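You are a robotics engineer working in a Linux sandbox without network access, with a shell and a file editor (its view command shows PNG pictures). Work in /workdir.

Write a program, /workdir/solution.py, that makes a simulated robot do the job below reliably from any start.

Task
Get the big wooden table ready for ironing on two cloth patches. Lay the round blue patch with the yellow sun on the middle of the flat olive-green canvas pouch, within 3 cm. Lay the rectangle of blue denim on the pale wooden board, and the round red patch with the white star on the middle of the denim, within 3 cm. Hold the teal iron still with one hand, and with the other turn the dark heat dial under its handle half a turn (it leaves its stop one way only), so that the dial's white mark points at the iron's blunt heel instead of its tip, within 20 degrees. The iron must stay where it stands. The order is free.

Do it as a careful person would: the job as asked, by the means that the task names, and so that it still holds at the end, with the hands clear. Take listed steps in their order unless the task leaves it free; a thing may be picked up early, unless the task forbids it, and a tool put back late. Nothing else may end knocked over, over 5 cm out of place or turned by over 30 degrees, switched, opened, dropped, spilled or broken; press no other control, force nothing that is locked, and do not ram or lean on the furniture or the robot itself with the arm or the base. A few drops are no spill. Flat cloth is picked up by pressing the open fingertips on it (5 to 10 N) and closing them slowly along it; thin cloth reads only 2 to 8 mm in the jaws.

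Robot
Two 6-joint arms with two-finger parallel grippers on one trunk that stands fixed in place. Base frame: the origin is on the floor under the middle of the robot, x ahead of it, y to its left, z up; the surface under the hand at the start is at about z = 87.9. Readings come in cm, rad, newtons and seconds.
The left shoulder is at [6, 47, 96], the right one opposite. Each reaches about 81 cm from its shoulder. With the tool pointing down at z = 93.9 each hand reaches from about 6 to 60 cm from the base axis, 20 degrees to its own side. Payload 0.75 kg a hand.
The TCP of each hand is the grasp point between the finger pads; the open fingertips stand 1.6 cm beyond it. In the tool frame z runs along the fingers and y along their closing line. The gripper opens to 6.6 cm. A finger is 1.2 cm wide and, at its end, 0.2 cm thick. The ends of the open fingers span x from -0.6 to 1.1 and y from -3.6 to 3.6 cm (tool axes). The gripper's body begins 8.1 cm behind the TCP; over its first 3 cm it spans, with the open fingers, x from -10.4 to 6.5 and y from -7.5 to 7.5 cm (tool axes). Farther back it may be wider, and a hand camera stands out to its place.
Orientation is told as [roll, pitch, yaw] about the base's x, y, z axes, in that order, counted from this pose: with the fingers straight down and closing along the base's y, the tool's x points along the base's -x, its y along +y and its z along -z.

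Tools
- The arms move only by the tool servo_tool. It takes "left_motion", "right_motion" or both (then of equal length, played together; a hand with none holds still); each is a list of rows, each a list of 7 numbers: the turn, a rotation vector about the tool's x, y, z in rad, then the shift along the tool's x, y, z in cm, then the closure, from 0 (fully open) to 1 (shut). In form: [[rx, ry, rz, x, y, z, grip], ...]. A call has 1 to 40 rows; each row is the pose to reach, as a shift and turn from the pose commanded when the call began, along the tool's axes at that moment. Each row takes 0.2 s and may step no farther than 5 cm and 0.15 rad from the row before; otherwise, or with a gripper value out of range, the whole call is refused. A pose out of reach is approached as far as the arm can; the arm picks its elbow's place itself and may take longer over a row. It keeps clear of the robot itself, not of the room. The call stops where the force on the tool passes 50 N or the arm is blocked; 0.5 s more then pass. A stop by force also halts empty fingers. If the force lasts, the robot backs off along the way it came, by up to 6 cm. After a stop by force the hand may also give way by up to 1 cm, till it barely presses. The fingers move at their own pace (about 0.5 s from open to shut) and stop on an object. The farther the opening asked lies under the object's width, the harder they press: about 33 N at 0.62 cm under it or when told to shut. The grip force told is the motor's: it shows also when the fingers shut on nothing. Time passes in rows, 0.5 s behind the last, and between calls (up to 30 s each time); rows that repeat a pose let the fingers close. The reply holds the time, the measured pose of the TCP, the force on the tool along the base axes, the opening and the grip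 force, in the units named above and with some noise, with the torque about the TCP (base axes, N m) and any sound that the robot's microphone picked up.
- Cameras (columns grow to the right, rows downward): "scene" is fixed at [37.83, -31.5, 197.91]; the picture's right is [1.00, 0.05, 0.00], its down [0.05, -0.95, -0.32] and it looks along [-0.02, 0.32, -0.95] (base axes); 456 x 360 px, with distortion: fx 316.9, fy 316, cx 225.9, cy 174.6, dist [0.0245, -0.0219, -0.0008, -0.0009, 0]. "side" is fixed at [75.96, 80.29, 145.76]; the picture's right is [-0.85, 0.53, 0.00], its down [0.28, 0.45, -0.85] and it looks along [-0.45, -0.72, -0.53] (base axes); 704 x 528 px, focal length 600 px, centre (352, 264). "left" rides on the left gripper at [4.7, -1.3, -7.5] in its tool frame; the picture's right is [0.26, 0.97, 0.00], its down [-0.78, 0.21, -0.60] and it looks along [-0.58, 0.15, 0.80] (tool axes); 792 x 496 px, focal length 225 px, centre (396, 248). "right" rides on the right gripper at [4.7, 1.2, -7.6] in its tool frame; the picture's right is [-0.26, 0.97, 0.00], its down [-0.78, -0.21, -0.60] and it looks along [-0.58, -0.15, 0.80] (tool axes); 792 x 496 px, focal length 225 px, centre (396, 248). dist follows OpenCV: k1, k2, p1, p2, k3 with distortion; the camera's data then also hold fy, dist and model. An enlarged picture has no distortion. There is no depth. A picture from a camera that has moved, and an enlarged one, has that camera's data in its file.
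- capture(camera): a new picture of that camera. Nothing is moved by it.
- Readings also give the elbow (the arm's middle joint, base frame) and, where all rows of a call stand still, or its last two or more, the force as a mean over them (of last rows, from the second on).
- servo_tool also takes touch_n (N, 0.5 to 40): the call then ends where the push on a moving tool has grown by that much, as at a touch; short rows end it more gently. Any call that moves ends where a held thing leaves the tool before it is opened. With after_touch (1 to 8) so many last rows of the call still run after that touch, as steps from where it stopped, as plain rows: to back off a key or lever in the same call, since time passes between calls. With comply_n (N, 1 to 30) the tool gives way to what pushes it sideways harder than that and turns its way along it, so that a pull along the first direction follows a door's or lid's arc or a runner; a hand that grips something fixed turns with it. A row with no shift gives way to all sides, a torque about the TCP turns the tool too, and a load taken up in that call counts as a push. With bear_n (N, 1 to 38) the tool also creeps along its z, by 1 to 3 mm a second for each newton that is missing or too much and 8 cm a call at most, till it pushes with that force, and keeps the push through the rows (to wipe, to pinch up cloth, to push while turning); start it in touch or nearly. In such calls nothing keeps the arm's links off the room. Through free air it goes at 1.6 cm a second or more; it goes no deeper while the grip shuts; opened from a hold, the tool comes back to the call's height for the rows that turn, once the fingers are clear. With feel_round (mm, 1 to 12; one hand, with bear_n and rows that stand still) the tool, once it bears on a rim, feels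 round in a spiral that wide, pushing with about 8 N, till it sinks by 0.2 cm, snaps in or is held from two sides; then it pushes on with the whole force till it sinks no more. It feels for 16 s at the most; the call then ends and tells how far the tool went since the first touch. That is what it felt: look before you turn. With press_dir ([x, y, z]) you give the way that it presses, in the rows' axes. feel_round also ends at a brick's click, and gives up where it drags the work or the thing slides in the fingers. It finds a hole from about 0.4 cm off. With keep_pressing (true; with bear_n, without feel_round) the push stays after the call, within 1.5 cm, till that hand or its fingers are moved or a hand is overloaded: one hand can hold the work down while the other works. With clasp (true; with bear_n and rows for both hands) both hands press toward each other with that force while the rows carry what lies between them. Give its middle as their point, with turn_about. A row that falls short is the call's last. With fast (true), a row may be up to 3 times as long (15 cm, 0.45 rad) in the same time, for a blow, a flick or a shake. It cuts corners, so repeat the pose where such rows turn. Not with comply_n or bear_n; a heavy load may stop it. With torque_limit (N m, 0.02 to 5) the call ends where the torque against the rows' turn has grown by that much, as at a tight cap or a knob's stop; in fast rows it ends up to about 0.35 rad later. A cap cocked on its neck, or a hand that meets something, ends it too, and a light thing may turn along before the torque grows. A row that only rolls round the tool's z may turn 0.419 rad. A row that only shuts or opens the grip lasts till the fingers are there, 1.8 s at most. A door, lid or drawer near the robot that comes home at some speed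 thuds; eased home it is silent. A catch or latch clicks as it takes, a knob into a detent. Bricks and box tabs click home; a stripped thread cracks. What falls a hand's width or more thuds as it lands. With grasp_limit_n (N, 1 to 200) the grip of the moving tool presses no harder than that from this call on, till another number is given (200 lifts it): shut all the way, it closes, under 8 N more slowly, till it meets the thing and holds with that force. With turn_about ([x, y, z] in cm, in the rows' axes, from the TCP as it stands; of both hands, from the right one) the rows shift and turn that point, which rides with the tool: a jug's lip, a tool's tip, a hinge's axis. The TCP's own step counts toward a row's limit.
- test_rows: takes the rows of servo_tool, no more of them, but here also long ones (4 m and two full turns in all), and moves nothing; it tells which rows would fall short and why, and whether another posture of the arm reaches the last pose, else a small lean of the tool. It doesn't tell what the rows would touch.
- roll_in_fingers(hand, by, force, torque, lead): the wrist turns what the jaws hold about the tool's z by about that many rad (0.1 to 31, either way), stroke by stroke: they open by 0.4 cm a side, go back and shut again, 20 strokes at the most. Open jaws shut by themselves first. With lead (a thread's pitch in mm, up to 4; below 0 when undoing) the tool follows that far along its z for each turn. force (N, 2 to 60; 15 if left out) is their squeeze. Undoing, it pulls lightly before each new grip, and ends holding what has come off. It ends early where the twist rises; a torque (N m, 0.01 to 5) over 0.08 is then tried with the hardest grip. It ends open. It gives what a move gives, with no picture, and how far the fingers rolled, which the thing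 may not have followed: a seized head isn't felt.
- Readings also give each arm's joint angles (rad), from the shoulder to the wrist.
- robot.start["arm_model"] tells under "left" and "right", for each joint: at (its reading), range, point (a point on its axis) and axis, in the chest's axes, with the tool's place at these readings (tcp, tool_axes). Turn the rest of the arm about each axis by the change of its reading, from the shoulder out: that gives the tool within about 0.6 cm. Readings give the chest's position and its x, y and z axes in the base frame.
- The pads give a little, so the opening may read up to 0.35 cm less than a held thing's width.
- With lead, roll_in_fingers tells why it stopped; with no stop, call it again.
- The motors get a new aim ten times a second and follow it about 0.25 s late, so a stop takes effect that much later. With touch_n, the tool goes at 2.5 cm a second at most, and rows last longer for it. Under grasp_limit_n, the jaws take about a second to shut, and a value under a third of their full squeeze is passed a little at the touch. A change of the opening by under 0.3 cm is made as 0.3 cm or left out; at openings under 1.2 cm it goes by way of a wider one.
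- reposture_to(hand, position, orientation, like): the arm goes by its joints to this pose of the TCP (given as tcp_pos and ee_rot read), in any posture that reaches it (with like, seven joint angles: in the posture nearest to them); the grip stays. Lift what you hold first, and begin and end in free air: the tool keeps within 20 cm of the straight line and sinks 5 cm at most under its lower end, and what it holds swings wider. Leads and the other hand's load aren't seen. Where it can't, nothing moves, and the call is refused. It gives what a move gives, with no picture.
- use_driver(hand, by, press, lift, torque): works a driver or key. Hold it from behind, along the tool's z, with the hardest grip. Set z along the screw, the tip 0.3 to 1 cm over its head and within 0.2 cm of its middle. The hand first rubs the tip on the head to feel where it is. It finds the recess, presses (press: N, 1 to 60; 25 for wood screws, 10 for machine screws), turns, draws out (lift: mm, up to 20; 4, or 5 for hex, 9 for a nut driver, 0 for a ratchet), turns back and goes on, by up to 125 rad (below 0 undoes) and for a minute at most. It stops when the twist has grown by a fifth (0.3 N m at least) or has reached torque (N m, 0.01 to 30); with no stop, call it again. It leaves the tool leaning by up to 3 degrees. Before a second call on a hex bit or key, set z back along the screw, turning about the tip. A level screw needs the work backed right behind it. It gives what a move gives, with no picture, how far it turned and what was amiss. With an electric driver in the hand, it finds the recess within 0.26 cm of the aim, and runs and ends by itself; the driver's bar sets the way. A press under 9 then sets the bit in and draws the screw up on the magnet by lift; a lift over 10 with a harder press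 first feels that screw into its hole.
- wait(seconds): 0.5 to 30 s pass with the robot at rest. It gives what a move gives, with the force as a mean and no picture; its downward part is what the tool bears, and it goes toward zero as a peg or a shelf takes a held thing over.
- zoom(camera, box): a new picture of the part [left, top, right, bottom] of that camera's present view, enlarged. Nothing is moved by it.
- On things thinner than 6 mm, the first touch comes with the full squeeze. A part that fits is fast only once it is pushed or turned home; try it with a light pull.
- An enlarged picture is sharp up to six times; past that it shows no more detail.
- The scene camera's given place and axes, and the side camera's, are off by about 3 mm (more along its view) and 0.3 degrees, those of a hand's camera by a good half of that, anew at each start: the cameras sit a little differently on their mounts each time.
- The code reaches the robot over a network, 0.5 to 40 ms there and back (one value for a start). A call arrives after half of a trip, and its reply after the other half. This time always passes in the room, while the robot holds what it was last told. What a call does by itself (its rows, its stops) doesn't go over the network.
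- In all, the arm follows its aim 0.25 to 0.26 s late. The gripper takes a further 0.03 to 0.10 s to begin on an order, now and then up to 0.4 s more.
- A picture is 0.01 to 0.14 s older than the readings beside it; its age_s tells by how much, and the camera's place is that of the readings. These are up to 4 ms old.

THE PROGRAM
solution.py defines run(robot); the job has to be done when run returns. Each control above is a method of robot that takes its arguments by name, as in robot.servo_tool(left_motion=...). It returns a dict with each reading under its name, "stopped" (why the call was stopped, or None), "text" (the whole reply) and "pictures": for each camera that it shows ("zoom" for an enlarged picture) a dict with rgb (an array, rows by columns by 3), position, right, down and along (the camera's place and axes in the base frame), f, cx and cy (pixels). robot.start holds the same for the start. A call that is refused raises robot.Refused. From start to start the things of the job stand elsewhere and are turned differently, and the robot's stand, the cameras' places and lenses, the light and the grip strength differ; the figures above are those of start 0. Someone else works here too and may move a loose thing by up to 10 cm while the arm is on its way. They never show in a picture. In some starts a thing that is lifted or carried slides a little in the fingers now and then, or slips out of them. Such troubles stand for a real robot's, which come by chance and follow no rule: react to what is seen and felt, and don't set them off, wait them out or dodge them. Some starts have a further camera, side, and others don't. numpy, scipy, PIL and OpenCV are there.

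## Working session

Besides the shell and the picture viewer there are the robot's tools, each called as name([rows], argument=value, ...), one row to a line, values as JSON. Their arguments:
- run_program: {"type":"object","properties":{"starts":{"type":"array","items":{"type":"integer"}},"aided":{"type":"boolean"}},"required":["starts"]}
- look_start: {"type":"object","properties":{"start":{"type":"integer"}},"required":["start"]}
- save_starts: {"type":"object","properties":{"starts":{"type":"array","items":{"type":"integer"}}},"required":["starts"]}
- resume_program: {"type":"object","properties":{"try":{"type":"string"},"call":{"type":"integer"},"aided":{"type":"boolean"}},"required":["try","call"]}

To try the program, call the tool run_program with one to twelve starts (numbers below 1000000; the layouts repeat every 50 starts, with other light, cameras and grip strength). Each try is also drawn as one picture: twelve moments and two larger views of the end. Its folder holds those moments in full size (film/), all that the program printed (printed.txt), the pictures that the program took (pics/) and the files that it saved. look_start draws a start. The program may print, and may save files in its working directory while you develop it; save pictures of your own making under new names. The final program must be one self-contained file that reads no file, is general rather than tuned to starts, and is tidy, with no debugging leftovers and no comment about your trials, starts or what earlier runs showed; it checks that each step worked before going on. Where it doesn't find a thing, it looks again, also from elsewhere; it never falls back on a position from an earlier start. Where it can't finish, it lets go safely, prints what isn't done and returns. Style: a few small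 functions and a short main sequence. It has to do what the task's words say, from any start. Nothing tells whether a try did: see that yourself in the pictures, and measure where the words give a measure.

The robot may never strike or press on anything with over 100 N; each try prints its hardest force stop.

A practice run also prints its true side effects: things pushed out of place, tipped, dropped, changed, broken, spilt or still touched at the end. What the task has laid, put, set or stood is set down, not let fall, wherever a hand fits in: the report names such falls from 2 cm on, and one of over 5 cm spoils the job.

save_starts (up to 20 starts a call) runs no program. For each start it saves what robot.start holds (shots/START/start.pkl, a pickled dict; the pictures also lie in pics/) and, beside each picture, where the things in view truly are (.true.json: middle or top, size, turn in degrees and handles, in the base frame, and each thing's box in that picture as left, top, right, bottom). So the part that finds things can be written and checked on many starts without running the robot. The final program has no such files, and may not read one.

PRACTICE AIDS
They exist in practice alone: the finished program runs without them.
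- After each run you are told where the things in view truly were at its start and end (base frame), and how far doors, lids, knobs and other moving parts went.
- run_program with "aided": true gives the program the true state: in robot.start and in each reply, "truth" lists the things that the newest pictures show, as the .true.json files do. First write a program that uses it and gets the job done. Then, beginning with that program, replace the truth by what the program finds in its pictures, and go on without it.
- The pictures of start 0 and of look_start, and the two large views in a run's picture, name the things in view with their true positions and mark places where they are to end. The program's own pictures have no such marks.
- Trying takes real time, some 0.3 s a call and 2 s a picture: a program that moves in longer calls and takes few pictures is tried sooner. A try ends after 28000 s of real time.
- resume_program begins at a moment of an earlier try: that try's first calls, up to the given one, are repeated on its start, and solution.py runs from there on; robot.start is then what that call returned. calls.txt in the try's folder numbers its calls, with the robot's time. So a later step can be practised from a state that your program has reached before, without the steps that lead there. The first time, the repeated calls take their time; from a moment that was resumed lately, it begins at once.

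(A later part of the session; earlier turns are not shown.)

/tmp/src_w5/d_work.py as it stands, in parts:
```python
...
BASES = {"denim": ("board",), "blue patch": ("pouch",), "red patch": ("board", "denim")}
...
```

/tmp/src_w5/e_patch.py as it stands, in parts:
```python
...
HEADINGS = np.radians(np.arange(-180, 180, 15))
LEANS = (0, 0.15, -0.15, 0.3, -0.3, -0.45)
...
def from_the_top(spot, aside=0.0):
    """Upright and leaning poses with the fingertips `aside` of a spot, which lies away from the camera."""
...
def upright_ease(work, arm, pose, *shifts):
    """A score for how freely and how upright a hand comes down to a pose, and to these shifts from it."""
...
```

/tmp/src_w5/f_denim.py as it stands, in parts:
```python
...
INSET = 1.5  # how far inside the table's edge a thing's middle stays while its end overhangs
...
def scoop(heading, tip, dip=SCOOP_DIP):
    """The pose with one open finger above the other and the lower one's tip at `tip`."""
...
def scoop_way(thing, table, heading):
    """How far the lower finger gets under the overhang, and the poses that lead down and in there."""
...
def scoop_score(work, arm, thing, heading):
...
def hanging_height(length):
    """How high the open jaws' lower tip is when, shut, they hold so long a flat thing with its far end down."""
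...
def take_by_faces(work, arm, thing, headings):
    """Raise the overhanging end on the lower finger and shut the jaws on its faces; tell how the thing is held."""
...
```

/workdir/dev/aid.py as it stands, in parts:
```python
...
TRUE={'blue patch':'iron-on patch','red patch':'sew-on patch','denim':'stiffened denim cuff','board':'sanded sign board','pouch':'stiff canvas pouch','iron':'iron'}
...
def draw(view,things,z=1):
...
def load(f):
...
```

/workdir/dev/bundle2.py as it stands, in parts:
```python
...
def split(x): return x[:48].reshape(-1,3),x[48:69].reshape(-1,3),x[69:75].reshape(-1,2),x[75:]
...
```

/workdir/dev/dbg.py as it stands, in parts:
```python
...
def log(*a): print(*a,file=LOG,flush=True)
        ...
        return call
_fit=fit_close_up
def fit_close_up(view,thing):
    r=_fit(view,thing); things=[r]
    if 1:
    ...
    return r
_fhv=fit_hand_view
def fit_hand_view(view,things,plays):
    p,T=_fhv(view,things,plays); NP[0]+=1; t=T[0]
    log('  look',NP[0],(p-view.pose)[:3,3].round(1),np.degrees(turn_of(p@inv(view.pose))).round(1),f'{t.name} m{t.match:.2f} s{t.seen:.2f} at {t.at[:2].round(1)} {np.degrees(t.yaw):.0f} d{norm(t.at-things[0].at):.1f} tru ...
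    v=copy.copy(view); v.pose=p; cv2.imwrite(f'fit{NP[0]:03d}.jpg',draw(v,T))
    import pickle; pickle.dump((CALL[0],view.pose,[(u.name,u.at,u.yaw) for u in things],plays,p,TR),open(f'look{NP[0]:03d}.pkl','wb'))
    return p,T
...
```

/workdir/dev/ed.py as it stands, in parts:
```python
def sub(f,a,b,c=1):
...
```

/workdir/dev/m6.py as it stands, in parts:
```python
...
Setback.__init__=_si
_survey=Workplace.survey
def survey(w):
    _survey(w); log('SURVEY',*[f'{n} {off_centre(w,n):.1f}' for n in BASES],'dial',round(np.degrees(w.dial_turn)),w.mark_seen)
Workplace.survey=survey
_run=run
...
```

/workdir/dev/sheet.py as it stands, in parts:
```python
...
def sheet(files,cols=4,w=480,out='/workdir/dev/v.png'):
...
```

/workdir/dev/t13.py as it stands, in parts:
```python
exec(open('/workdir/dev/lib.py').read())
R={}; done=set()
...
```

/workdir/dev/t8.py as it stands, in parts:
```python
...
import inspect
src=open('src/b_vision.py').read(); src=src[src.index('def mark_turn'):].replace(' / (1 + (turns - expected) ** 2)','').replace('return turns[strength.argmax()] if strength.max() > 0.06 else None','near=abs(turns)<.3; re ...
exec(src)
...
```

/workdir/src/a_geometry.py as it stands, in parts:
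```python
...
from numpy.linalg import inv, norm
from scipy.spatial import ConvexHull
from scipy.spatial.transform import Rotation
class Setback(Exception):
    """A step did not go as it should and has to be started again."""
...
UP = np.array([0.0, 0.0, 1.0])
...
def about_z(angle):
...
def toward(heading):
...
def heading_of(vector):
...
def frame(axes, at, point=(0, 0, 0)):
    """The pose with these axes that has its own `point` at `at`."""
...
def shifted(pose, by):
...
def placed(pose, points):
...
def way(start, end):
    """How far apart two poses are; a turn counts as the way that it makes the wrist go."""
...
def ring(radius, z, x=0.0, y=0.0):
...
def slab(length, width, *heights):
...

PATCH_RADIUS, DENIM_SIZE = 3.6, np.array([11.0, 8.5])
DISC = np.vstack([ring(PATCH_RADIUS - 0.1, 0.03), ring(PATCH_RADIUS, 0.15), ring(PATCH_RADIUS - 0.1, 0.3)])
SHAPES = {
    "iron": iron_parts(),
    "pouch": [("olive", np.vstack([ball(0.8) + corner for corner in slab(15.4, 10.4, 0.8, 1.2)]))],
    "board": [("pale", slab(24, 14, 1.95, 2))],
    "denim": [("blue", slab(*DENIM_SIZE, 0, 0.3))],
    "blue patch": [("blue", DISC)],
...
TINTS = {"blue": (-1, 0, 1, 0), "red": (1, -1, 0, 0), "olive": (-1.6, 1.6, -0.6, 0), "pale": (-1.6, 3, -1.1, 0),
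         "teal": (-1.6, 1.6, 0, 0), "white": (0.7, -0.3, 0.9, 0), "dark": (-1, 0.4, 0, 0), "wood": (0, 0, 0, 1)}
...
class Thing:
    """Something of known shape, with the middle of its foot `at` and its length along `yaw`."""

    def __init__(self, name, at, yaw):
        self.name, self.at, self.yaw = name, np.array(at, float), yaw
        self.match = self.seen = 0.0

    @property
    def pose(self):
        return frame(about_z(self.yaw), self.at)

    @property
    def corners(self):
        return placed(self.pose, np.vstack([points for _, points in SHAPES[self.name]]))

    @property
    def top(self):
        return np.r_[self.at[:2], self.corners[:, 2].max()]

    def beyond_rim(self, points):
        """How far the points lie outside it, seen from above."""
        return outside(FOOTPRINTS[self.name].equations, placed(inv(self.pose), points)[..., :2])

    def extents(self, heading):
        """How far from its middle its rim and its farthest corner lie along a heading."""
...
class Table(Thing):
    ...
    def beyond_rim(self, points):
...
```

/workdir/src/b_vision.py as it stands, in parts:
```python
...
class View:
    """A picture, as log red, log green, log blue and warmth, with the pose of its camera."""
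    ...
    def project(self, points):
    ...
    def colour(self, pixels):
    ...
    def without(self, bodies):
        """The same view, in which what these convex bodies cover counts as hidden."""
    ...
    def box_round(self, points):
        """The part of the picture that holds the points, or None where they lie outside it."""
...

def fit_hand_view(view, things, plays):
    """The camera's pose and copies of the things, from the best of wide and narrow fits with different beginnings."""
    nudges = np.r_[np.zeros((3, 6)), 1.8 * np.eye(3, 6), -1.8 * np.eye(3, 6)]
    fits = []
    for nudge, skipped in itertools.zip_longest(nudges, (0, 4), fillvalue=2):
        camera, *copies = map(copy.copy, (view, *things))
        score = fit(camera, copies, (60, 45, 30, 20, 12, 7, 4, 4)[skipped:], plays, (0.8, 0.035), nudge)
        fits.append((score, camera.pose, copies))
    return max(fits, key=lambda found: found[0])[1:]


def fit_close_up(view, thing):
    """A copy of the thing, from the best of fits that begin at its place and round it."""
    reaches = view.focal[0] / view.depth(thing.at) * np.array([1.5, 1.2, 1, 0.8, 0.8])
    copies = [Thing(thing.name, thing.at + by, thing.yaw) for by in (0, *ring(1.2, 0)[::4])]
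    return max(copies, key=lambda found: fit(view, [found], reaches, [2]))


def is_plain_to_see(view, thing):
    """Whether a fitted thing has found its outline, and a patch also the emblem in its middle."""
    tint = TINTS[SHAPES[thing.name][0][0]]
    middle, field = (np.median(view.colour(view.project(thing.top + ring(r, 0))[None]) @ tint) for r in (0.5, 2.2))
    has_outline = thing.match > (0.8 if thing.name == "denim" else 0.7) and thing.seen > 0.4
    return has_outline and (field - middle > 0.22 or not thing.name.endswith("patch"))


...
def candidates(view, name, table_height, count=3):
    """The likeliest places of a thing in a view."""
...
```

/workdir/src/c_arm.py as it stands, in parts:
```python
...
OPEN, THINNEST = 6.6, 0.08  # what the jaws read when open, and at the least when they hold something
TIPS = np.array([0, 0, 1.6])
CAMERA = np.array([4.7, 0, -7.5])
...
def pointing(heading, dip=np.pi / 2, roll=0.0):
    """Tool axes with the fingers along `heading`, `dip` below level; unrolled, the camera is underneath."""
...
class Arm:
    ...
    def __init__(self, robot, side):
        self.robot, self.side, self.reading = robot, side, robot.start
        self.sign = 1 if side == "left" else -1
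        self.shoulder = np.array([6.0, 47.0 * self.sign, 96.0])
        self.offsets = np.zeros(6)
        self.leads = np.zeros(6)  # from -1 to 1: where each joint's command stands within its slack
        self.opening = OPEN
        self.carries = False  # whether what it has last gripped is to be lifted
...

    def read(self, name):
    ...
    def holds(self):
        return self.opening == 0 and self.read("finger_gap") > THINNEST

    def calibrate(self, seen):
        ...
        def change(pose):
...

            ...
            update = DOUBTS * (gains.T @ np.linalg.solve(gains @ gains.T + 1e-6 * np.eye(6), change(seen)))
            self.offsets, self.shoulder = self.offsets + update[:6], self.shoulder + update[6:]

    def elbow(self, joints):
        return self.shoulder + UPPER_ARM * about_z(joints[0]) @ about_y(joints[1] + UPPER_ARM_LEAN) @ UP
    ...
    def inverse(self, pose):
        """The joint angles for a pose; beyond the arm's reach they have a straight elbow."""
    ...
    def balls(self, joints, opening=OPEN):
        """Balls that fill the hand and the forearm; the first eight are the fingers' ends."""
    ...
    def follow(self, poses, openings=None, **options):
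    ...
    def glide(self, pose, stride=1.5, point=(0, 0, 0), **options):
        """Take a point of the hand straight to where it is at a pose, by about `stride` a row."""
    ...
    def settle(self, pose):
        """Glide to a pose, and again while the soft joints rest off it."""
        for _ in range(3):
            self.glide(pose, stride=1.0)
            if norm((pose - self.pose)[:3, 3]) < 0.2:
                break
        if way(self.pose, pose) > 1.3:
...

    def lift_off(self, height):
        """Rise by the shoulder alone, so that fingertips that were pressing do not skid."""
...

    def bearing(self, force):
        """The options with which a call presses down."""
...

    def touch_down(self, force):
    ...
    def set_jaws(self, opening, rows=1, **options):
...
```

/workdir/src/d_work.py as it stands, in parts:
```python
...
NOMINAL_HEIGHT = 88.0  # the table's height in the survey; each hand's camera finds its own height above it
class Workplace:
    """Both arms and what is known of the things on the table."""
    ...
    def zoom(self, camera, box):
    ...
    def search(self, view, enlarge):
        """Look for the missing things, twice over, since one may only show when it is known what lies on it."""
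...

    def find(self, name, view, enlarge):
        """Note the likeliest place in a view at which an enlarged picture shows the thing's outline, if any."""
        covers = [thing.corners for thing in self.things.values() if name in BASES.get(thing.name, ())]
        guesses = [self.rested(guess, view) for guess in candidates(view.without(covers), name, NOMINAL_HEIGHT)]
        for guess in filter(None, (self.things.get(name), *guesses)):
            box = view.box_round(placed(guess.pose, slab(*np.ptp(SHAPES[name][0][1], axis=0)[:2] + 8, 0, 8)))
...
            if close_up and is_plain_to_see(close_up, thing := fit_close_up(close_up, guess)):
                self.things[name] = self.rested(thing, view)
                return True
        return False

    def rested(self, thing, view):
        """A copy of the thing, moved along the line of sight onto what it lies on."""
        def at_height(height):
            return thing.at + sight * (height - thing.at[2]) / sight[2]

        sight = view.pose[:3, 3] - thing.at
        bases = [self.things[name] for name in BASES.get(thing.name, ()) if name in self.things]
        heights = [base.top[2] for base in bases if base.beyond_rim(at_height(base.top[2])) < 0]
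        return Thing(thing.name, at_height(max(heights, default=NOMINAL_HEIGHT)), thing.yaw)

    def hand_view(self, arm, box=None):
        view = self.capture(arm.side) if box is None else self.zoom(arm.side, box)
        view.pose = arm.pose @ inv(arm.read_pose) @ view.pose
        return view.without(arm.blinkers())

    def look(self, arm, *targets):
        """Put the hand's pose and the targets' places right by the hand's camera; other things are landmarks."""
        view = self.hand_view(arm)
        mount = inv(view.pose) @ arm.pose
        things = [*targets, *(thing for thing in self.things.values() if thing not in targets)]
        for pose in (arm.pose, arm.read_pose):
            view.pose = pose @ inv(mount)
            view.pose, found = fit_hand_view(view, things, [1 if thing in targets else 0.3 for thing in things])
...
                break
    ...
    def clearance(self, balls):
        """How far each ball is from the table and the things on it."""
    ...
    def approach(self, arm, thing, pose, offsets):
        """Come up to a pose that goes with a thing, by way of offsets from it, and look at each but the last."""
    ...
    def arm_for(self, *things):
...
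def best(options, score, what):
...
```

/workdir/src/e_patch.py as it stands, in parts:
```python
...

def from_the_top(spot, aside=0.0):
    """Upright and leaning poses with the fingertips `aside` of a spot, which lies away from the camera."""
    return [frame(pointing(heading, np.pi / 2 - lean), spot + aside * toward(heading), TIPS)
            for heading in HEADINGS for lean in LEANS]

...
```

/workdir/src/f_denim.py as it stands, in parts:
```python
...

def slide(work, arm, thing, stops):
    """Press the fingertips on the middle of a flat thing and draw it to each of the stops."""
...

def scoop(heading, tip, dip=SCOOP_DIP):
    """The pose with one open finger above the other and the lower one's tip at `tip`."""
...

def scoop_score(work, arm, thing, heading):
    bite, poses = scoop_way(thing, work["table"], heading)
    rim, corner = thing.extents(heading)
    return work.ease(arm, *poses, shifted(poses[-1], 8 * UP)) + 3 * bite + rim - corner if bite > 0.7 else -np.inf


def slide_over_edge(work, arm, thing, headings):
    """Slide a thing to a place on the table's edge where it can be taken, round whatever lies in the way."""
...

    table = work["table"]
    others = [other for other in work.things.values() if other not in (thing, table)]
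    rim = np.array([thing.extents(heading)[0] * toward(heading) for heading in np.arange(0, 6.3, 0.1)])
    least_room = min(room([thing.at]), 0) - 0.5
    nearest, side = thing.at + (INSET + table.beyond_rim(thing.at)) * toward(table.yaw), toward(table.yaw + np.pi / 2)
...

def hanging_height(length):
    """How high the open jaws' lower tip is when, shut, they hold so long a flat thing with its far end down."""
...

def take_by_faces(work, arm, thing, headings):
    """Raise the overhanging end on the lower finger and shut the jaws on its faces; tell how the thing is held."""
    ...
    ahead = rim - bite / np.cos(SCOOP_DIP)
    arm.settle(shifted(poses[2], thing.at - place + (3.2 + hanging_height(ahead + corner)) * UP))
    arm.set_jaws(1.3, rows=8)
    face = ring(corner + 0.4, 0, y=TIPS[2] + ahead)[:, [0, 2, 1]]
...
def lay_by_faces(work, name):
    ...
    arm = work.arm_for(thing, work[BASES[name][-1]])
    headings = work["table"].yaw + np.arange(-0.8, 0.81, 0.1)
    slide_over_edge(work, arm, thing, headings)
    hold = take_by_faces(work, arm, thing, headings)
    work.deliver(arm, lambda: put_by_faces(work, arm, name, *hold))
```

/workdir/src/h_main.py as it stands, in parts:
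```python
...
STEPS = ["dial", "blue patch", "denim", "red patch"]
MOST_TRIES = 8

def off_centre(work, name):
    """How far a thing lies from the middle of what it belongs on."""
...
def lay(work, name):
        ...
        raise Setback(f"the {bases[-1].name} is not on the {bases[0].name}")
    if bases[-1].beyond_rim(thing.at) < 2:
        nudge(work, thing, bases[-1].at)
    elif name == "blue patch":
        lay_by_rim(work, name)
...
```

```bash
cd /workdir && cat > /tmp/e.py <<'EOF'
import sys,re; sys.path.insert(0,'/workdir/dev')
from ed import sub
s=open('src/f_denim.py').read()
a=s.index('def slide(work'); b=s.index('def scoop(heading'); c=s.index('def slide_over_edge'); d=s.index('def hanging_height')
new='''def behind_rim(thing, goal):
    """Two places for the fingertips from which they push a flat thing straight toward a goal."""
    back = heading_of(thing.at - goal)
    rim = [thing.extents(heading)[0] * toward(heading) for heading in (back - 0.5, back + 0.5)]
    return thing.at + 1.5 * toward(back) + rim


def set_fingertips(work, arm, thing, goal, by_rim):
    """Bring the fingertips down behind a flat thing's rim, or else on its middle."""
    def score(pose):
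        camera_beyond_edge = max(work["table"].beyond_rim(placed(pose, CAMERA) + goal - thing.at), -2.5)
        finger_room = min(work.clearance(arm.balls(arm.inverse(shifted(pose, UP)), opening)[:12]).min(), 0.6)
        return upright_ease(work, arm, pose, goal - thing.at) - camera_beyond_edge + 8 * finger_room

    if by_rim:
        left, right = behind_rim(thing, goal)
        headings = heading_of(left - right) + np.radians([-90, 90])
        opening, poses = min(norm(left - right), OPEN), from_the_top((left + right) / 2, headings=headings)
    else:
        opening, poses = 1.5, from_the_top(thing.top + 0.5 * toward(work["table"].yaw))
    arm.set_jaws(opening)
    work.approach(arm, thing, best(poses, score, f"slide the {thing.name}"), (7 * UP, 2.5 * UP, 0.5 * UP))


def slide(work, arm, thing, goal, by_rim):
    """Draw a flat thing toward a goal, bit by bit, for as long as it follows the fingertips; tell whether it has."""
    force = 1 if thing.at[2] > NOMINAL_HEIGHT + 1 else 2 if by_rim else 4  # more would drag along what it lies on
    forward = toward(heading_of(goal - thing.at))
    set_fingertips(work, arm, thing, goal, by_rim)
    arm.touch_down(force)
    work.look(arm, thing)
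    first_place, first_pose, follows = thing.at, arm.pose, True
    for longest in (2.5, 2.5, *[6] * 10):
        before, rest = arm.pose, goal - thing.at
        if rest @ forward < 0.3 or not follows:
            break
        arm.glide(shifted(before, rest * min(0.9, longest / norm(rest))), stride=0.8, **arm.bearing(force))
        thing.at = thing.at + (arm.pose - before)[:3, 3] * (1, 1, 0)
        work.look(arm, thing)
        follows = norm((thing.at - first_place)[:2] - (arm.pose - first_pose)[:2, 3]) < (3 if by_rim else 1.1)
    if by_rim or not follows:
        arm.glide(shifted(arm.pose, -forward), stride=0.8, **arm.bearing(force))
    arm.lift_off(6)
    work.look(arm, thing)
    return follows


def next_stop(work, arm, thing, by_rim):
    """Where a thing goes first on its way, round the others, to a place on the table's edge where it can be taken."""
    def room(points, enough):
        return min(enough, *(other.beyond_rim(points).min() for other in others))

    def score(option):
        ease, *stops = option
        track = np.vstack([np.linspace(start, end, 9)[1:] for start, end in zip((thing.at, *stops), stops)])
        length = norm(np.diff((thing.at, *stops), axis=0), axis=1).sum()
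        free, behind = room(track[:, None] + rim, 0.5), room(behind_rim(thing, stops[0]), 1.6)
        return ease + 5 * free + 5 * by_rim * behind - 0.15 * length - len(stops) if free > least_room else -np.inf

    table = work["table"]
    others = [other for other in work.things.values() if other not in (thing, table)]
    rim = np.array([thing.extents(heading)[0] * toward(heading) for heading in np.arange(0, 6.3, 0.1)])
    least_room = room(thing.at + rim, 0) - 0.5
    nearest, side = thing.at + (INSET + table.beyond_rim(thing.at)) * toward(table.yaw), toward(table.yaw + np.pi / 2)
    options = []
    for goal in nearest + np.outer(range(-22, 24, 2), side):
        ease, _ = best_scoop(work, arm, Thing(thing.name, goal, thing.yaw))
        options += [(ease, goal)] + [(ease, thing.at + aside * side, goal) for aside in range(-22, 24, 4)]
    return best(options, score, f"slide the {thing.name} to the edge")[1]


def slide_over_edge(work, arm, thing):
    """Slide a thing by its top, or by its rim where the fingers slip on that; tell the heading that gets under it."""
    by_rim = False
    for _ in range(6):
        ease, heading = best_scoop(work, arm, thing)
        if ease > -np.inf and work["table"].beyond_rim(thing.at) > -INSET - 0.6:
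            return heading
        place = thing.at
        if not slide(work, arm, thing, next_stop(work, arm, thing, by_rim), by_rim) and norm(thing.at - place) < 2:
            by_rim = not by_rim
    raise Setback(f"the {thing.name} does not slide to the table's edge")


'''
s=s[:a]+s[b:c]+new+s[d:]
open('src/f_denim.py','w').write(s)
sub('src/f_denim.py','''def scoop_score(work, arm, thing, heading):
    bite, poses = scoop_way(thing, work["table"], heading)
    rim, corner = thing.extents(heading)
    return work.ease(arm, *poses, shifted(poses[-1], 8 * UP)) + 3 * bite + rim - corner if bite > 0.7 else -np.inf
''','''def best_scoop(work, arm, thing):
    """The score and the heading of the best way to get under a thing at the table's edge."""
    def score(heading):
        bite, poses = scoop_way(thing, work["table"], heading)
        rim, corner = thing.extents(heading)
        return work.ease(arm, *poses, shifted(poses[-1], 8 * UP)) + 3 * bite + rim - corner if bite > 0.7 else -np.inf

    return max((score(heading), heading) for heading in work["table"].yaw + np.linspace(-0.8, 0.8, 17))
''')
sub('src/f_denim.py','''def take_by_faces(work, arm, thing, headings):''','''def take_by_faces(work, arm, thing, heading):''')
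sub('src/f_denim.py','''    table = work["table"]
    heading = best(headings, lambda heading: scoop_score(work, arm, thing, heading), f"get under the {thing.name}")
    bite, poses = scoop_way(thing, table, heading)
''','''    bite, poses = scoop_way(thing, work["table"], heading)
''')
sub('src/f_denim.py','''    arm.settle(shifted(poses[2], thing.at - place + (3.2 + hanging_height(ahead + corner)) * UP))
''','''    under = shifted(poses[2], thing.at - place)
    if (under - arm.pose)[:3, 3] @ toward(heading) > 0.35:  # the lower finger has met the table
        under = shifted(arm.pose, -0.6 * toward(heading))
        arm.settle(under)
    arm.settle(shifted(under, (3.2 + hanging_height(ahead + corner)) * UP))
''')
sub('src/f_denim.py','''    headings = work["table"].yaw + np.arange(-0.8, 0.81, 0.1)
    slide_over_edge(work, arm, thing, headings)
    hold = take_by_faces(work, arm, thing, headings)
''','''    heading = slide_over_edge(work, arm, thing)
    hold = take_by_faces(work, arm, thing, heading)
''')
sub('src/e_patch.py','''def from_the_top(spot, aside=0.0):''','''def from_the_top(spot, aside=0.0, headings=HEADINGS):''')
sub('src/e_patch.py','''for heading in HEADINGS for lean''','''for heading in headings for lean''')
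sub('src/c_arm.py','''        """Glide to a pose, and again while the soft joints rest off it."""
        for _ in range(3):
            self.glide(pose, stride=1.0)
            if norm((pose - self.pose)[:3, 3]) < 0.2:
''','''        """Glide to a pose, and again while the soft joints rest a little off it."""
        for _ in range(3):
            self.glide(pose, stride=1.0)
            if not 0.2 < norm((pose - self.pose)[:3, 3]) < 2:
''')
sub('src/c_arm.py','''self.read("finger_gap") > THINNEST
''','''self.read("finger_gap") > THINNEST and self.read("gripper_force") > 2
''')
sub('src/c_arm.py','''        self.offsets = np.zeros(6)
''','''        self.offsets, self.last_seen = np.zeros(6), np.eye(4)
''')
sub('src/c_arm.py','''self.shoulder + update[6:]
''','''self.shoulder + update[6:]
        self.last_seen = seen
''')
sub('src/d_work.py','''        for pose in (arm.pose, arm.read_pose):
            view.pose = pose @ inv(mount)
            view.pose, found = fit_hand_view(view, things, [1 if thing in targets else 0.3 for thing in things])
''','''        plays = [1 if thing in targets else 0.3 for thing in things]
        for pose, doubt in ((arm.pose, min(0.3 + way(arm.last_seen, arm.pose) / 50, 1)), (arm.read_pose, 1)):
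            view.pose = pose @ inv(mount)
            view.pose, found = fit_hand_view(view, things, plays, (0.8 * doubt, 0.035 * doubt))
''')
sub('src/b_vision.py','''def fit_hand_view(view, things, plays):''','''def fit_hand_view(view, things, plays, camera_play):''')
sub('src/b_vision.py','''plays, (0.8, 0.035), nudge)''','''plays, camera_play, nudge)''')
sub('dev/dbg.py','''def fit_hand_view(view,things,plays):
    p,T=_fhv(view,things,plays)''','''def fit_hand_view(view,things,plays,cp):
    p,T=_fhv(view,things,plays,cp)''')
sub('dev/m6.py','''_survey=Workplace.survey
def survey(w):
    _survey(w); log('SURVEY',*[f'{n} {off_centre(w,n):.1f}' for n in BASES],'dial',round(np.degrees(w.dial_turn)),w.mark_seen)
''','''_survey=Workplace.survey; PUT=[]
def _wrap(f):
    def g(work,arm,name,*a):
        f(work,arm,name,*a); PUT.append((name,heading_of(arm.pose[:3,2] if a else -arm.pose[:3,0]),np.round(a,1),round(np.arcsin(-arm.pose[2,2]),2)))
    return g
put_by_faces=_wrap(put_by_faces); put_by_rim=_wrap(put_by_rim)
def survey(w):
    _survey(w); s=''
    while PUT and TR:
        n,h,a,d=PUT.pop(); s=f'PUT {n[:3]} '+str((about_z(-h)@(np.array(TR[TRUE[n]]['centre'])-TR[TRUE[BASES[n][-1]]]['centre']))[:2].round(1))+f' {a} {d}'
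    log('SURVEY',*[f'{off_centre(w,n):.1f}' for n in BASES],round(np.degrees(w.dial_turn)),'' if w.mark_seen else '?',*w.missing,s)
''')
EOF
python3 /tmp/e.py; OMP_NUM_THREADS=1 N=30 python3 dev/rp.py 045_start{27,9,16,29} 047_start{27,4,5,6,8}; grep -h "err \[" runs/047*/log.txt | python3 -c "
import sys,re,numpy as np
E=np.array([np.linalg.norm(np.array(re.search(r'\[([^\]]*)\]',l)[1].split(),float)) for l in sys.stdin]); print(len(E),np.sort(E)[-25:].round(1))"
```

```text
452 looks 0.93 s; failed 0
match [0.51 0.67 0.72 0.82 1.   1.   1.  ]
shift [0.   0.   0.03 0.17 0.39 0.62 0.91]
yaw [0.   0.   0.   0.19 0.81 1.13 1.55]
tcp [0.01 0.02 0.07 0.24 0.66 1.02 2.68]
turn [0.02 0.07 0.17 0.58 1.43 3.51 8.54]
offs [0.01 0.01 0.02 0.05 0.07 0.09 0.09]
045_start9 119 r table 1 0.62 0.0 0.0 1.03 1.02 0.06
045_start16 063 r denim 1 0.99 0.91 0.34 0.98 1.01 0.05
045_start16 077 r red patch 1 0.51 0.81 0.0 1.04 0.73 0.03
045_start29 083 r red patch 1 0.64 0.43 0.0 0.47 0.65 0.09
045_start29 084 r red patch 1 0.54 0.53 0.0 0.48 0.35 0.09
047_start4 012 l iron 1 0.63 0.31 0.79 0.31 0.42 0.05
047_start4 013 l iron 1 0.62 0.14 0.81 0.36 0.53 0.05
047_start4 040 l iron 1 0.64 0.15 0.91 0.11 0.67 0.06
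047_start4 085 r red patch 1 0.58 0.06 0.0 0.15 0.33 0.02
1017 [1.4 1.4 1.4 1.4 1.4 1.4 1.4 1.4 1.5 1.5 1.5 1.6 1.6 1.7 1.8 1.8 1.8 2.
 2.2 2.2 2.2 2.3 2.3 2.3 2.6]
```

```bash
cd /workdir && python3 - <<'EOF'
import re,glob,numpy as np
for r in sorted(glob.glob('runs/047*')):
    L=open(r+'/log.txt').read().split('\n')
    for i,l in enumerate(L):
        m=re.match(r' +err \[([^\]]*)\]',l)
        if m and np.linalg.norm(np.array(m[1].split(),float))>1.65: print(r[9:],re.sub(' +',' ',L[i-1][:120]+l))
EOF
```

```text
start4 14 53.0 r play<travel<approach 38 [-30.3 35.2 -30. 0. ] [15.27, 6.79, 104.54] F [1.2, -4.9, 2.3] gap 6.6 0.2 err [ 0. 0.4 -2. ] [ 1 43 2 -17 6 9]
start4 125 224.9 r play<travel<park 38 [28.9 6.8 -0.9 0. ] [21.65, -65.34, 114.39] F [-1.2, -0.8, 3.5] gap 6.6 0.1 err [-0.2 -1.5 -1.7] [-71 58 9 28 3 -51]
start4 224 414.7 r play<lift_off<nudge 5 [-0.2 0.4 -7.3 0. ] [43.36, -32.82, 95.63] F [14.8, 5.6, -1.9] gap 6.56 0.1 err [ 0. -0.3 -2.3] [ -6 40 24 -4 -28 -4]
start4 236 443.6 r play<travel<approach 20 [-19.6 11.3 8. 0.8] [35.46, -5.01, 94.94] F [-3.7, -5.6, 1.9] gap 1.55 0.1 err [ 0.1 -0.2 -1.8] [ 7 30 7 -32 -3 14]
start4 263 485.6 r play<follow<glide 6 [-0.1 -4.5 -2.3 0. ] [25.71, -5.87, 89.34] F [-11.7, 7.8, -28.6] gap 6.61 0.4 err [-0.5 -0.1 -2.6] [ 1 40 12 14 -35 51]
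start4 264 486.9 r play<follow<glide 4 [-0.2 -2.5 -1.1 0. ] [25.62, -5.81, 89.87] F [-13.7, 18.5, -42.9] gap 6.61 1.4 err [-0.6 -0.1 -2.1] [10 40 4 11 -7 14]
start4 268 504.9 r play<travel<park 25 [ 10.1 -13.3 -1.1 0. ] [20.87, -65.82, 113.65] F [-6.2, 4.6, -6.2] gap 6.56 0.0 stop err [ 0.1 -1.2 -1.9] [-62 57 19 39 0 -46]
start5 14 40.2 r play<travel<approach 1 [-0. -0.1 -0. 0. ] [30.71, 7.1, 102.11] F [-0.3, -0.6, 3.4] gap 6.59 0.0 err [ 0.2 0.1 -2.3] [ 1 40 8 -31 17 13]
start6 13 42.1 r play<travel<approach 29 [21.1 4.7 19.8 0. ] [44.19, -5.78, 106.35] F [-17.0, -11.1, -5.6] gap 6.6 0.0 err [ 0.5 0. -1.6] [ 1 26 -6 -25 -4 2]
start7 14 48.0 r play<travel<approach 1 [-0. -0.1 -0. 0. ] [30.04, 10.22, 102.59] F [-2.7, -17.4, 0.3] gap 6.6 0.0 err [-0.1 0.4 -1.8] [ 4 38 -8 -9 11 -10]
start7 136 228.9 r play<travel<park 3 [-0.2 -0. 0.2 0. ] [21.84, -65.87, 114.09] F [-1.3, 2.8, 1.4] gap 6.57 0.1 err [ 0.4 -1.5 -1.6] [-74 69 0 56 -2 -62]
start8 14 48.7 r play<travel<approach 1 [-0. -0. -0. 0.] [29.68, 1.37, 102.58] F [-1.1, -0.2, 3.6] gap 6.6 0.2 err [ 0.2 0.3 -1.8] [ 0 39 0 -15 14 -4]
```

```bash
cd /workdir && grep -v "fit [0-9]* |" runs/047_start4/log.txt | awk '/^18[2-9] /{p=1} /^226 /{p=0} p' | sed -e 's/  */ /g' -e 's/play<//' -e 's/follow<//' | sed -e ":a;N;\$!ba;s/\\n err/ err/g" | cut -c1-175
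```

```text
182 327.7 r glide 7 [-0.3 -3.6 4.3 0. ] [24.06, -30.84, 88.25] F [-2.2, 12.9, -8.4] gap 6.6 0.0  err [-0. -0. -0.1] [ 1 5 1 -1 0 3]
183 330.0 r glide 9 [-0.3 -6.2 -4.2 0. ] [24.09, -30.79, 95.49] F [1.0, 0.8, -11.3] gap 6.6 0.1  err [-0. -0. 0.] [-3 -1 -4 6 1 -3]
184 334.1 r set_jaws 8 [0. 0. 0. 0.8] [24.15, -30.85, 95.63] F [1.6, 2.5, -9.7] gap 1.22 0.0 
185 334.8 r set_jaws 1 [0. 0. 0. 1.] [24.13, -30.87, 95.61] F [-0.2, 1.3, -3.0] gap 0.2 24.5 
186 336.1 r glide 4 [-0. -2.9 -1.9 1. ] [24.11, -30.88, 98.86] F [1.1, 2.2, -11.4] gap 0.19 24.8  err [-0. 0. -0.3] [ 0 4 5 0 -7 3]
187 339.7 r glide 14 [-10.1 -7.9 13.4 1. ] [41.73, -26.11, 98.81] F [-9.9, -7.9, -0.2] gap 0.19 25.3  err [-0.2 0.1 0. ] [ 2 -7 0 22 -4 -14]
 look 65 [0.1 0. 0. ] [ 0. -0.1 -0. ] board m0.99 s0.16 at [ 46.1 -24.9] 91 d0.1 true [46.3, -25.1, 89.1] yaw -89.0 tilt 0 |red 0.0 0.1
189 341.5 r glide 3 [0.4 1.9 1. 1. ] [41.8, -26.31, 97.26] F [-0.9, 2.0, 6.7] gap 0.19 24.5  err [-0. -0.1 -0.1] [-2 -1 3 0 -5 -6]
190 345.5 r set_jaws 12 [ 0. 0. -0. 0.] [41.8, -26.28, 97.24] F [2.4, 0.5, -0.1] gap 6.6 0.0 
191 346.9 r glide 4 [-0.1 2.8 0.8 0. ] [41.14, -26.18, 94.38] F [2.3, 0.4, 6.4] gap 6.6 0.1  err [0.2 0. 0. ] [ -3 5 -3 -10 1 9]
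192 347.8 r glide 2 [-0. -0.5 -0.7 0. ] [40.88, -26.2, 94.14] F [9.0, 8.4, -4.1] gap 6.6 0.0  err [-0. 0. -0.2] [ 2 6 -2 8 4 -4]
193 348.8 r glide 2 [-0. -0.3 -0. 0. ] [40.83, -26.06, 94.2] F [8.4, 13.2, -4.4] gap 6.6 0.1  err [-0.1 0.1 -0.2] [ 2 3 4 -12 -2 13]
194 354.1 r glide 24 [0.1 0.5 2.5 0. ] [42.29, -26.32, 93.22] F [-12.2, -6.1, -3.1] gap 6.6 0.0  err [-0.2 0.1 0.2] [ -1 -7 0 11 4 -12]
195 356.6 r glide 10 [ 0.1 -1.3 -6.2 0. ] [42.32, -26.44, 97.89] F [0.9, 1.0, -9.4] gap 6.6 0.1  err [ 0. -0.1 -0.3] [-3 6 0 2 0 2]
196 365.4 r travel<park 40 [ 38.6 14.9 -20.7 0. ] [22.07, -64.78, 114.75] F [3.5, -2.2, -6.8] gap 6.6 0.1 
197 366.7 r travel<park 4 [ 0.5 -0.6 -0.3 0. ] [21.14, -64.91, 115.07] F [4.3, -4.5, -3.3] gap 6.6 0.1  err [-0.2 -0.7 -0.7] [-69 19 7 54 -3 -54]
SURVEY blue patch 0.8 denim 3.0 red patch 25.4 dial 180 True
205 371.1 r set_jaws 1 [-0. 0. 0. 0.9] [21.08, -64.87, 115.08] F [3.0, -4.7, -1.9] gap 0.37 0.0 
206 379.2 r travel<approach 37 [ 9.3 36.5 18.5 0.9] [43.57, -34.6, 97.54] F [-12.7, -5.0, -2.2] gap 0.37 0.1  err [ 0.1 -0.4 -0.8] [ 7 17 2 -36 -1 15]
 look 72 [ 0.4 -0.9 -0.3] [-1.3 0.1 -1.3] denim m0.98 s0.70 at [ 45.2 -27.5] 158 d0.2 true [45.2, -27.9, 90.3] yaw -112.0 tilt 0 |tab 1.0 0.3 |boa 0.9 0.3
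208 382.2 r glide 6 [1.6 1.5 4.9 0.9] [42.95, -32.69, 93.01] F [2.6, 0.1, 6.0] gap 0.37 0.1  err [-0.1 0.1 -0. ] [ 3 -1 2 2 0 3]
 look 73 [0.1 0.1 0.1] [-0.5 0.4 0.1] denim m0.98 s0.64 at [ 45.2 -27.6] 157 d0.1 true [45.2, -27.9, 90.3] yaw -112.0 tilt 0 |boa 0.9 0.3
210 384.2 r glide 2 [-0.3 -0.3 0.8 0.9] [43.04, -32.94, 92.16] F [2.2, 1.1, 6.8] gap 0.37 0.0  err [ 0. -0. -0.] [-1 3 -4 2 5 -2]
211 386.4 r nudge 8 [-0. -0. 0.2 0.9] [43.03, -32.96, 91.92] F [1.8, 0.2, 6.3] gap 0.37 0.2 
212 388.5 r nudge 8 [-0. -0. 0.2 0.9] [43.09, -32.94, 91.82] F [1.7, 1.3, 6.9] gap 0.37 0.0 
213 390.6 r nudge 8 [-0. -0. 0.2 0.9] [43.11, -32.95, 91.74] F [5.1, 3.2, 12.2] gap 0.41 0.7 
214 392.8 r nudge 8 [-0. -0. 0.2 0.9] [43.13, -32.93, 91.74] F [5.4, 3.2, 16.7] gap 0.44 1.6 
215 394.9 r nudge 8 [-0. -0. 0.2 0.9] [43.14, -32.93, 91.73] F [5.3, 3.2, 20.4] gap 0.46 1.8 
216 397.0 r nudge 8 [-0. -0. 0.2 0.9] [43.14, -32.93, 91.74] F [4.4, 2.5, 23.8] gap 0.48 2.0 
217 399.2 r nudge 8 [ 0. -0. 0.2 0.9] [43.15, -32.92, 91.74] F [-0.3, 0.3, 24.7] gap 0.49 2.8 
218 401.3 r nudge 8 [ 0. -0. 0.2 0.9] [43.16, -32.92, 91.73] F [1.9, 1.5, 30.0] gap 0.51 2.9 
219 403.4 r nudge 8 [ 0. -0. 0.2 0.9] [43.16, -32.93, 91.72] F [1.0, 1.7, 32.6] gap 0.53 3.4 
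220 405.6 r nudge 8 [ 0. -0. 0.2 0.9] [43.18, -32.92, 91.72] F [0.6, 1.3, 36.7] gap 0.54 3.8 
221 407.7 r nudge 8 [ 0. -0. 0.2 0.9] [43.19, -32.92, 91.72] F [-0.4, 0.5, 38.7] gap 0.54 4.3 
222 409.8 r nudge 8 [ 0. -0. 0.2 0.9] [43.19, -32.92, 91.72] F [0.0, 0.6, 39.9] gap 0.56 4.1 
223 413.2 r set_jaws 10 [ 0. 0. -0. 0.] [43.2, -32.63, 91.91] F [9.5, 4.6, 5.7] gap 6.51 0.0 
224 414.7 r lift_off<nudge 5 [-0.2 0.4 -7.3 0. ] [43.36, -32.82, 95.63] F [14.8, 5.6, -1.9] gap 6.56 0.1  err [ 0. -0.3 -2.3] [ -6 40 24 -4 -28 -4]
225 417.3 r glide 10 [-0.2 0.3 -7.4 0. ] [42.36, -33.24, 102.65] F [1.5, 1.2, -8.7] gap 6.56 0.1  err [-0.1 0. 0.2] [ 0 -1 -4 0 7 0]
```

```bash
cd /workdir && cat > src/f_nudge.py <<'EOF'
# ---------------------------------------------------------------- putting right what lies off the middle

def nudge(work, thing, by):
    """Hold the fingertips just clear of the base behind a thing's rim, and open them to push it along."""
    def behind(askew, side, lean):
        heading = heading_of(by) + askew
        contact = max(raised, key=lambda point: np.cos(heading_of(thing.at - point) - heading))
        spot = np.r_[contact[:2], level + 0.1 + 0.6 * abs(lean)] + (push - OPEN / 2 - 0.2) * toward(heading)
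        return frame(pointing(heading + side * np.pi / 2, np.pi / 2 - lean), spot, TIPS)

    def score(option):
        return upright_ease(work, arm, behind(*option)) - 15 * option[0] ** 2

    arm = work.arm_for(thing)
    push, level = min(norm(by[:2]), 2.4), max(thing.at[2], NOMINAL_HEIGHT + BASE_HEIGHT)
    raised = thing.rim[thing.rim[:, 2] > min(level, thing.rim[:, 2].max()) - 0.3]
    options = list(itertools.product(np.linspace(-0.75, 0.75, 7), (1, -1), LEANS))
    pose = behind(*best(options, score, f"nudge the {thing.name}"))
    arm.set_jaws(OPEN - 2 * push - 1.4)
    work.approach(arm, thing, pose, (7 * UP, 2 * UP, 0.7 * UP))
    arm.sink_to(pose[2, 3])
    arm.set_jaws(OPEN, rows=10)
    arm.lift_off(6)


EOF
cat > /tmp/e.py <<'EOF'
import sys,re; sys.path.insert(0,'/workdir/dev')
from ed import sub
sub('src/c_arm.py','''    def bearing(self, force):''','''    def sink_to(self, height):
        """Go down to a height by small steps. At a touch, take back the last one, which eases it without a rise."""
        last_push = np.inf
        for _ in range(12):
            rest = self.pose[2, 3] - height
            if rest < 0.05:
                break
            self.follow([shifted(self.pose, -min(rest, 0.2) * UP)] * 8)
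            if (push := self.read("contact_force")[2]) > max(last_push, 4) + 3:
                self.leads = -self.leads
                self.follow([shifted(self.pose, 0.3 * UP)] * 3)
                break
            last_push = min(last_push, push) if self.pose[2, 3] - height > rest - 0.1 else push

    def bearing(self, force):''')
sub('src/a_geometry.py','''    """Something of known shape, with the middle of its foot `at` and its length along `yaw`."""

    def __init__(self, name, at, yaw):
        self.name, self.at, self.yaw = name, np.array(at, float), yaw
''','''    """Something of known shape, with the middle of its foot `at` and its length along `yaw`, tilted by a matrix."""

    def __init__(self, name, at, yaw, tilt=np.eye(3)):
        self.name, self.at, self.yaw, self.tilt = name, np.array(at, float), yaw, tilt
''')
sub('src/a_geometry.py','''frame(about_z(self.yaw), self.at)''','''frame(self.tilt @ about_z(self.yaw), self.at)''')
sub('src/a_geometry.py','''    def beyond_rim(self, points):
        """How''','''    @property
    def rim(self):
        return placed(self.pose, [self.extents(self.yaw + a)[0] * toward(a) for a in np.arange(60) * np.pi / 30])

    def beyond_rim(self, points):
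        """How''')
sub('src/a_geometry.py','''from scipy.spatial import''','''from scipy.optimize import linprog
from scipy.spatial import''')
sub('src/a_geometry.py','''PATCH_RADIUS, DENIM_SIZE = 3.6, np.array([11.0, 8.5])''','''PATCH_RADIUS, BASE_HEIGHT = 3.6, 2.0''')
sub('src/a_geometry.py','''slab(*DENIM_SIZE, 0''','''slab(11, 8.5, 0''')
sub('src/b_vision.py','''thing.at + by, thing.yaw) for''','''thing.at + by, thing.yaw, thing.tilt) for''')
s=open('src/d_work.py').read()
a=s.index('    def find(self'); b=s.index('    def hand_view')
s=s[:a]+'''    def find(self, name, view, enlarge):
        """Note the likeliest place in a view at which an enlarged picture shows the thing, if any."""
        covers = [thing.corners for thing in self.things.values() if name in BASES.get(thing.name, ())]
        for guess in filter(None, (self.things.get(name), *candidates(view.without(covers), name, NOMINAL_HEIGHT))):
            box = view.box_round(placed(guess.pose, slab(*np.ptp(SHAPES[name][0][1], axis=0)[:2] + 8, 0, 8)))
            close_up = box and enlarge(box).without(covers)
            if close_up and is_plain_to_see(close_up, thing := self.fit_at_rest(close_up, guess)):
                self.things[name] = thing
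                return True
        return False

    def fit_at_rest(self, view, guess):
        """Fit a thing as it would lie there. At the very rim of another one it may lean on that or not."""
        def fitted(margin):
            thing = fit_close_up(view, self.rested(guess, view, margin))
            return fit_close_up(view, self.rested(thing, view, margin))

        if guess.name not in BASES:
            return fit_close_up(view, guess)
        return max(map(fitted, (-0.7, 0.3)), key=lambda thing: thing.match + thing.tilt[2, 2])

    def rested(self, thing, view, margin):
        """A copy of a flat thing, tilted and moved along the line of sight to lie as low as it can."""
        at, sight = thing.at, view.pose[:3, 3] - thing.at
        spots = np.vstack(np.linspace(0, Thing(thing.name, (0, 0, 0), thing.yaw).rim, 15))
        bases = [self.things[name] for name in ("pouch", "board", *BASES[thing.name]) if name in self.things]
        for _ in range(4):
            ground = np.full(len(spots), NOMINAL_HEIGHT)
            for base in bases:
                ground = np.maximum(ground, base.top[2] * (base.beyond_rim(at + spots) < margin))
            rise_x, rise_y, height = linprog(UP, -spots - UP, -ground, bounds=(None, None)).x
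            at = at + sight * (height - at[2]) / sight[2]
        return Thing(thing.name, at, thing.yaw, Rotation.from_rotvec((rise_y, -rise_x, 0)).as_matrix())

'''+s[b:]
open('src/d_work.py','w').write(s)
sub('src/d_work.py','''            if all(thing.match > 0.48 and thing.seen > 0.1 for thing in found[:len(targets)]):''','''            if all(thing.match > (0.52 if thing.name == "iron" else 0.4) and thing.seen > 0.08
                   for thing in found[:len(targets)]):''')
sub('src/h_main.py','''    if bases[-1].beyond_rim(thing.at) < 2:
        nudge(work, thing, bases[-1].at)
''','''    if thing.tilt[2, 2] < np.cos(0.11):
        nudge(work, thing, 3 * toward(heading_of(thing.tilt[:, 2])))  # off what it leans on
    elif bases[-1].beyond_rim(thing.at) < 2 and thing.at[2] > NOMINAL_HEIGHT + 1:
        nudge(work, thing, bases[-1].at - thing.at)
''')
sub('src/h_main.py','MOST_TRIES = 8','MOST_TRIES = 10')
EOF
python3 /tmp/e.py; cat dev/m9.py | tail -8
cat > /tmp/q.py <<'EOF'
exec(open('/workdir/dev/lib.py').read())
import re
run='/workdir/runs/047_start11'
L=[l for l in open(run+'/log.txt') if re.search(r'fit \d+ \| [^t]|MARK',l)]
Z=sorted(glob.glob(run+'/pics/*zoom.png'),key=lambda f:int(os.path.basename(f).split('_')[0]))
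w=Workplace.__new__(Workplace); w.things={}; ims=[]
for l,f in zip(L,Z):
    m=re.search(r'fit (\d+) \| ([a-z ]+) m.* at \[([^\]]*)\] (\S+) true \[([^\]]*)\]',l)
    if not m or not 48<int(m[1])<66: continue
    t=Thing(m[2],np.array(m[3].split(),float),np.radians(float(m[4])))
    if norm(t.at[:2]-np.array(m[5].split(','),float)[:2])>4: continue
    v=View(load(f)); t0=time.time(); u=w.fit_at_rest(v,t); w.things[t.name]=u; print(t.name,u.at,round(u.match,2),np.degrees(np.arccos(u.tilt[2,2])),is_plain_to_see(v,u),time.time()-t0)
    if 'blue' in t.name: ims.append(draw(v,[u]))
sheet(ims,4,400)
EOF
python3 /tmp/q.py
```

```text
def survey(w):
    _survey(w); log('SURVEY',*[f'{n} {off_centre(w,n):.1f}' for n in BASES],'dial',round(np.degrees(w.dial_turn)),w.mark_seen)
Workplace.survey=survey
_run=run
def run(robot):
    _run(Spy(robot))
del STEPS[:2]
PEEK.update(['take_by_faces','put_by_faces']); WATCH.extend(['denim','red patch']); MOST_TRIES=1
iron [45.91  6.69 88.  ] 0.94 0.0 True 0.16802430152893066
pouch [52.95 39.79 88.  ] 0.93 0.0 True 0.06094837188720703
board [ 53.13 -15.82  88.  ] 0.98 0.0 True 0.04911398887634277
denim [ 37.06 -21.42  88.  ] 1.0 0.0 True 0.23733186721801758
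blue patch [46.2  47.11 89.17] 0.99 18.56851962696876 False 0.18456602096557617
red patch [36.12 -6.92 88.  ] 1.0 0.0 True 0.19533824920654297
blue patch [46.21 47.09 89.17] 1.0 18.56851962696876 False 0.18769574165344238
```

View /workdir/dev/v.png

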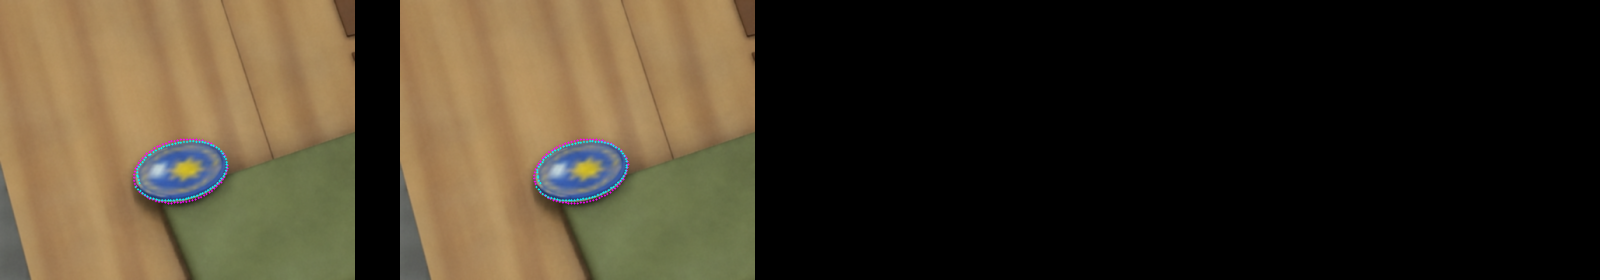

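```bash
cd /workdir && cat > /tmp/e.py <<'EOF'
import sys,re; sys.path.insert(0,'/workdir/dev')
from ed import sub
sub('src/b_vision.py','''    tint = TINTS[SHAPES[thing.name][0][0]]
    middle, field = (np.median(view.colour(view.project(thing.top + ring(r, 0))[None]) @ tint) for r in (0.5, 2.2))
''','''    rings = view.colour(view.project(placed(thing.pose, [ring(0.5, 0.3), ring(2.2, 0.3)])))
    middle, field = np.median(rings @ TINTS[SHAPES[thing.name][0][0]], axis=1)
''')
s=open('src/c_arm.py').read()
a=s.index('        last_push = np.inf'); b=s.index('    def bearing')
s=s[:a]+'''        friction = 9.0
        for _ in range(12):
            before = self.pose[2, 3]
            if before < height + 0.05:
                break
            self.follow([shifted(self.pose, max(height - before, -0.2) * UP)] * 8)
            push = self.read("contact_force")[2]
            if push > friction + 3:
                self.leads = -self.leads
                self.follow([shifted(self.pose, 0.3 * UP)] * 3)
                break
            if self.pose[2, 3] < before - 0.1:
                friction = push

'''+s[b:]
open('src/c_arm.py','w').write(s)
sub('src/f_denim.py','''    rim = np.array([thing.extents(heading)[0] * toward(heading) for heading in np.arange(0, 6.3, 0.1)])
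    least_room = room(thing.at + rim, 0) - 0.5
''','''    rim, least_room = thing.rim - thing.at, room(thing.rim, 0) - 0.5
''')
sub('dev/dbg.py','''_fit=fit_close_up
def fit_close_up(view,thing):
    r=_fit(view,thing); things=[r]''','''_fit=Workplace.fit_at_rest
def fit_at_rest(w,view,thing):
    r=_fit(w,view,thing); things=[r]''')
sub('dev/dbg.py','''_fhv=fit''','''Workplace.fit_at_rest=fit_at_rest
_fhv=fit''')
EOF
python3 /tmp/e.py; (cat dev/m6.py; echo "STEPS[:]=['blue patch']") > dev/m12.py; (cat dev/m6.py; echo "del STEPS[:2]; MOST_TRIES=4") > dev/m9.py; (cat dev/m6.py; echo "STEPS[:]=['denim']; MOST_TRIES=3; PEEK.update(['put_by_faces']); WATCH.append('denim')") > dev/m13.py; dev/mk m12
```

```text
1363 solution.py
```

resume_program(try="047_start11", call=148, aided=true)

```text
start 11: the program ran to its end; ended at 363 s after 60 calls; force stops 0; side effects: none; picture: runs/048_start11/film.png
truly, at the start (base frame, cm): iron-on patch middle [39.3, 49.8, 89.1], turned -78.0 degrees; stiff canvas pouch middle [52.7, 39.7, 90.0], turned -176.0 degrees; stiffened denim cuff middle [37.0, -20.9, 89.1], turned -132.0 degrees; sanded sign board middle [52.9, -15.3, 90.0], turned -91.0 degrees; sew-on patch middle [36.1, -6.6, 89.1], turned 52.0 degrees; iron middle [45.8, 6.7, 96.5], turned -9.0 degrees; iron heat dial middle [47.3, 6.5, 96.9], turned to 0.0 degrees (shut 0.0, open 270.0); thread cone middle [68.3, -44.6, 94.7], turned -142.0 degrees
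truly, at the end (base frame, cm): iron-on patch middle [53.1, 39.4, 91.1], turned -117.0 degrees; stiff canvas pouch middle [52.7, 39.2, 90.0], turned -173.0 degrees; stiffened denim cuff middle [37.0, -20.9, 89.1], turned -132.0 degrees; sanded sign board middle [52.9, -15.3, 90.0], turned -91.0 degrees; sew-on patch middle [36.1, -6.6, 89.1], turned 52.0 degrees; iron middle [45.7, 6.8, 96.5], turned -11.0 degrees; iron heat dial middle [47.1, 6.5, 96.9], turned to 179.8 degrees (shut 0.0, open 270.0)
truly, parts that move: iron heat dial turns from 0 (shut) to 270 (open) degrees: 0 at the start, 0 to 179.8 on the way, 179.8 at the end; yarn winder crank turns from 0 (shut) to 360 (open) degrees: 0 at the start, 0 to 0 on the way, 0 at the end; yarn winder spindle turns from 0 (shut) to 360 (open) degrees: 0 at the start, 0 to 0 on the way, 0 at the end
The table is ready for ironing.
```

```bash
cd /workdir && dev/sm 048; dev/mk m13
```

```text
== 048_start11
2 9.9 17.0 14.5 0 ? 
21 12.0 17.0 14.5 0 ? 
53 0.6 17.0 14.5 0 ? PUT blu [ 0.4 -0.3] [] 1.56
1363 solution.py
```

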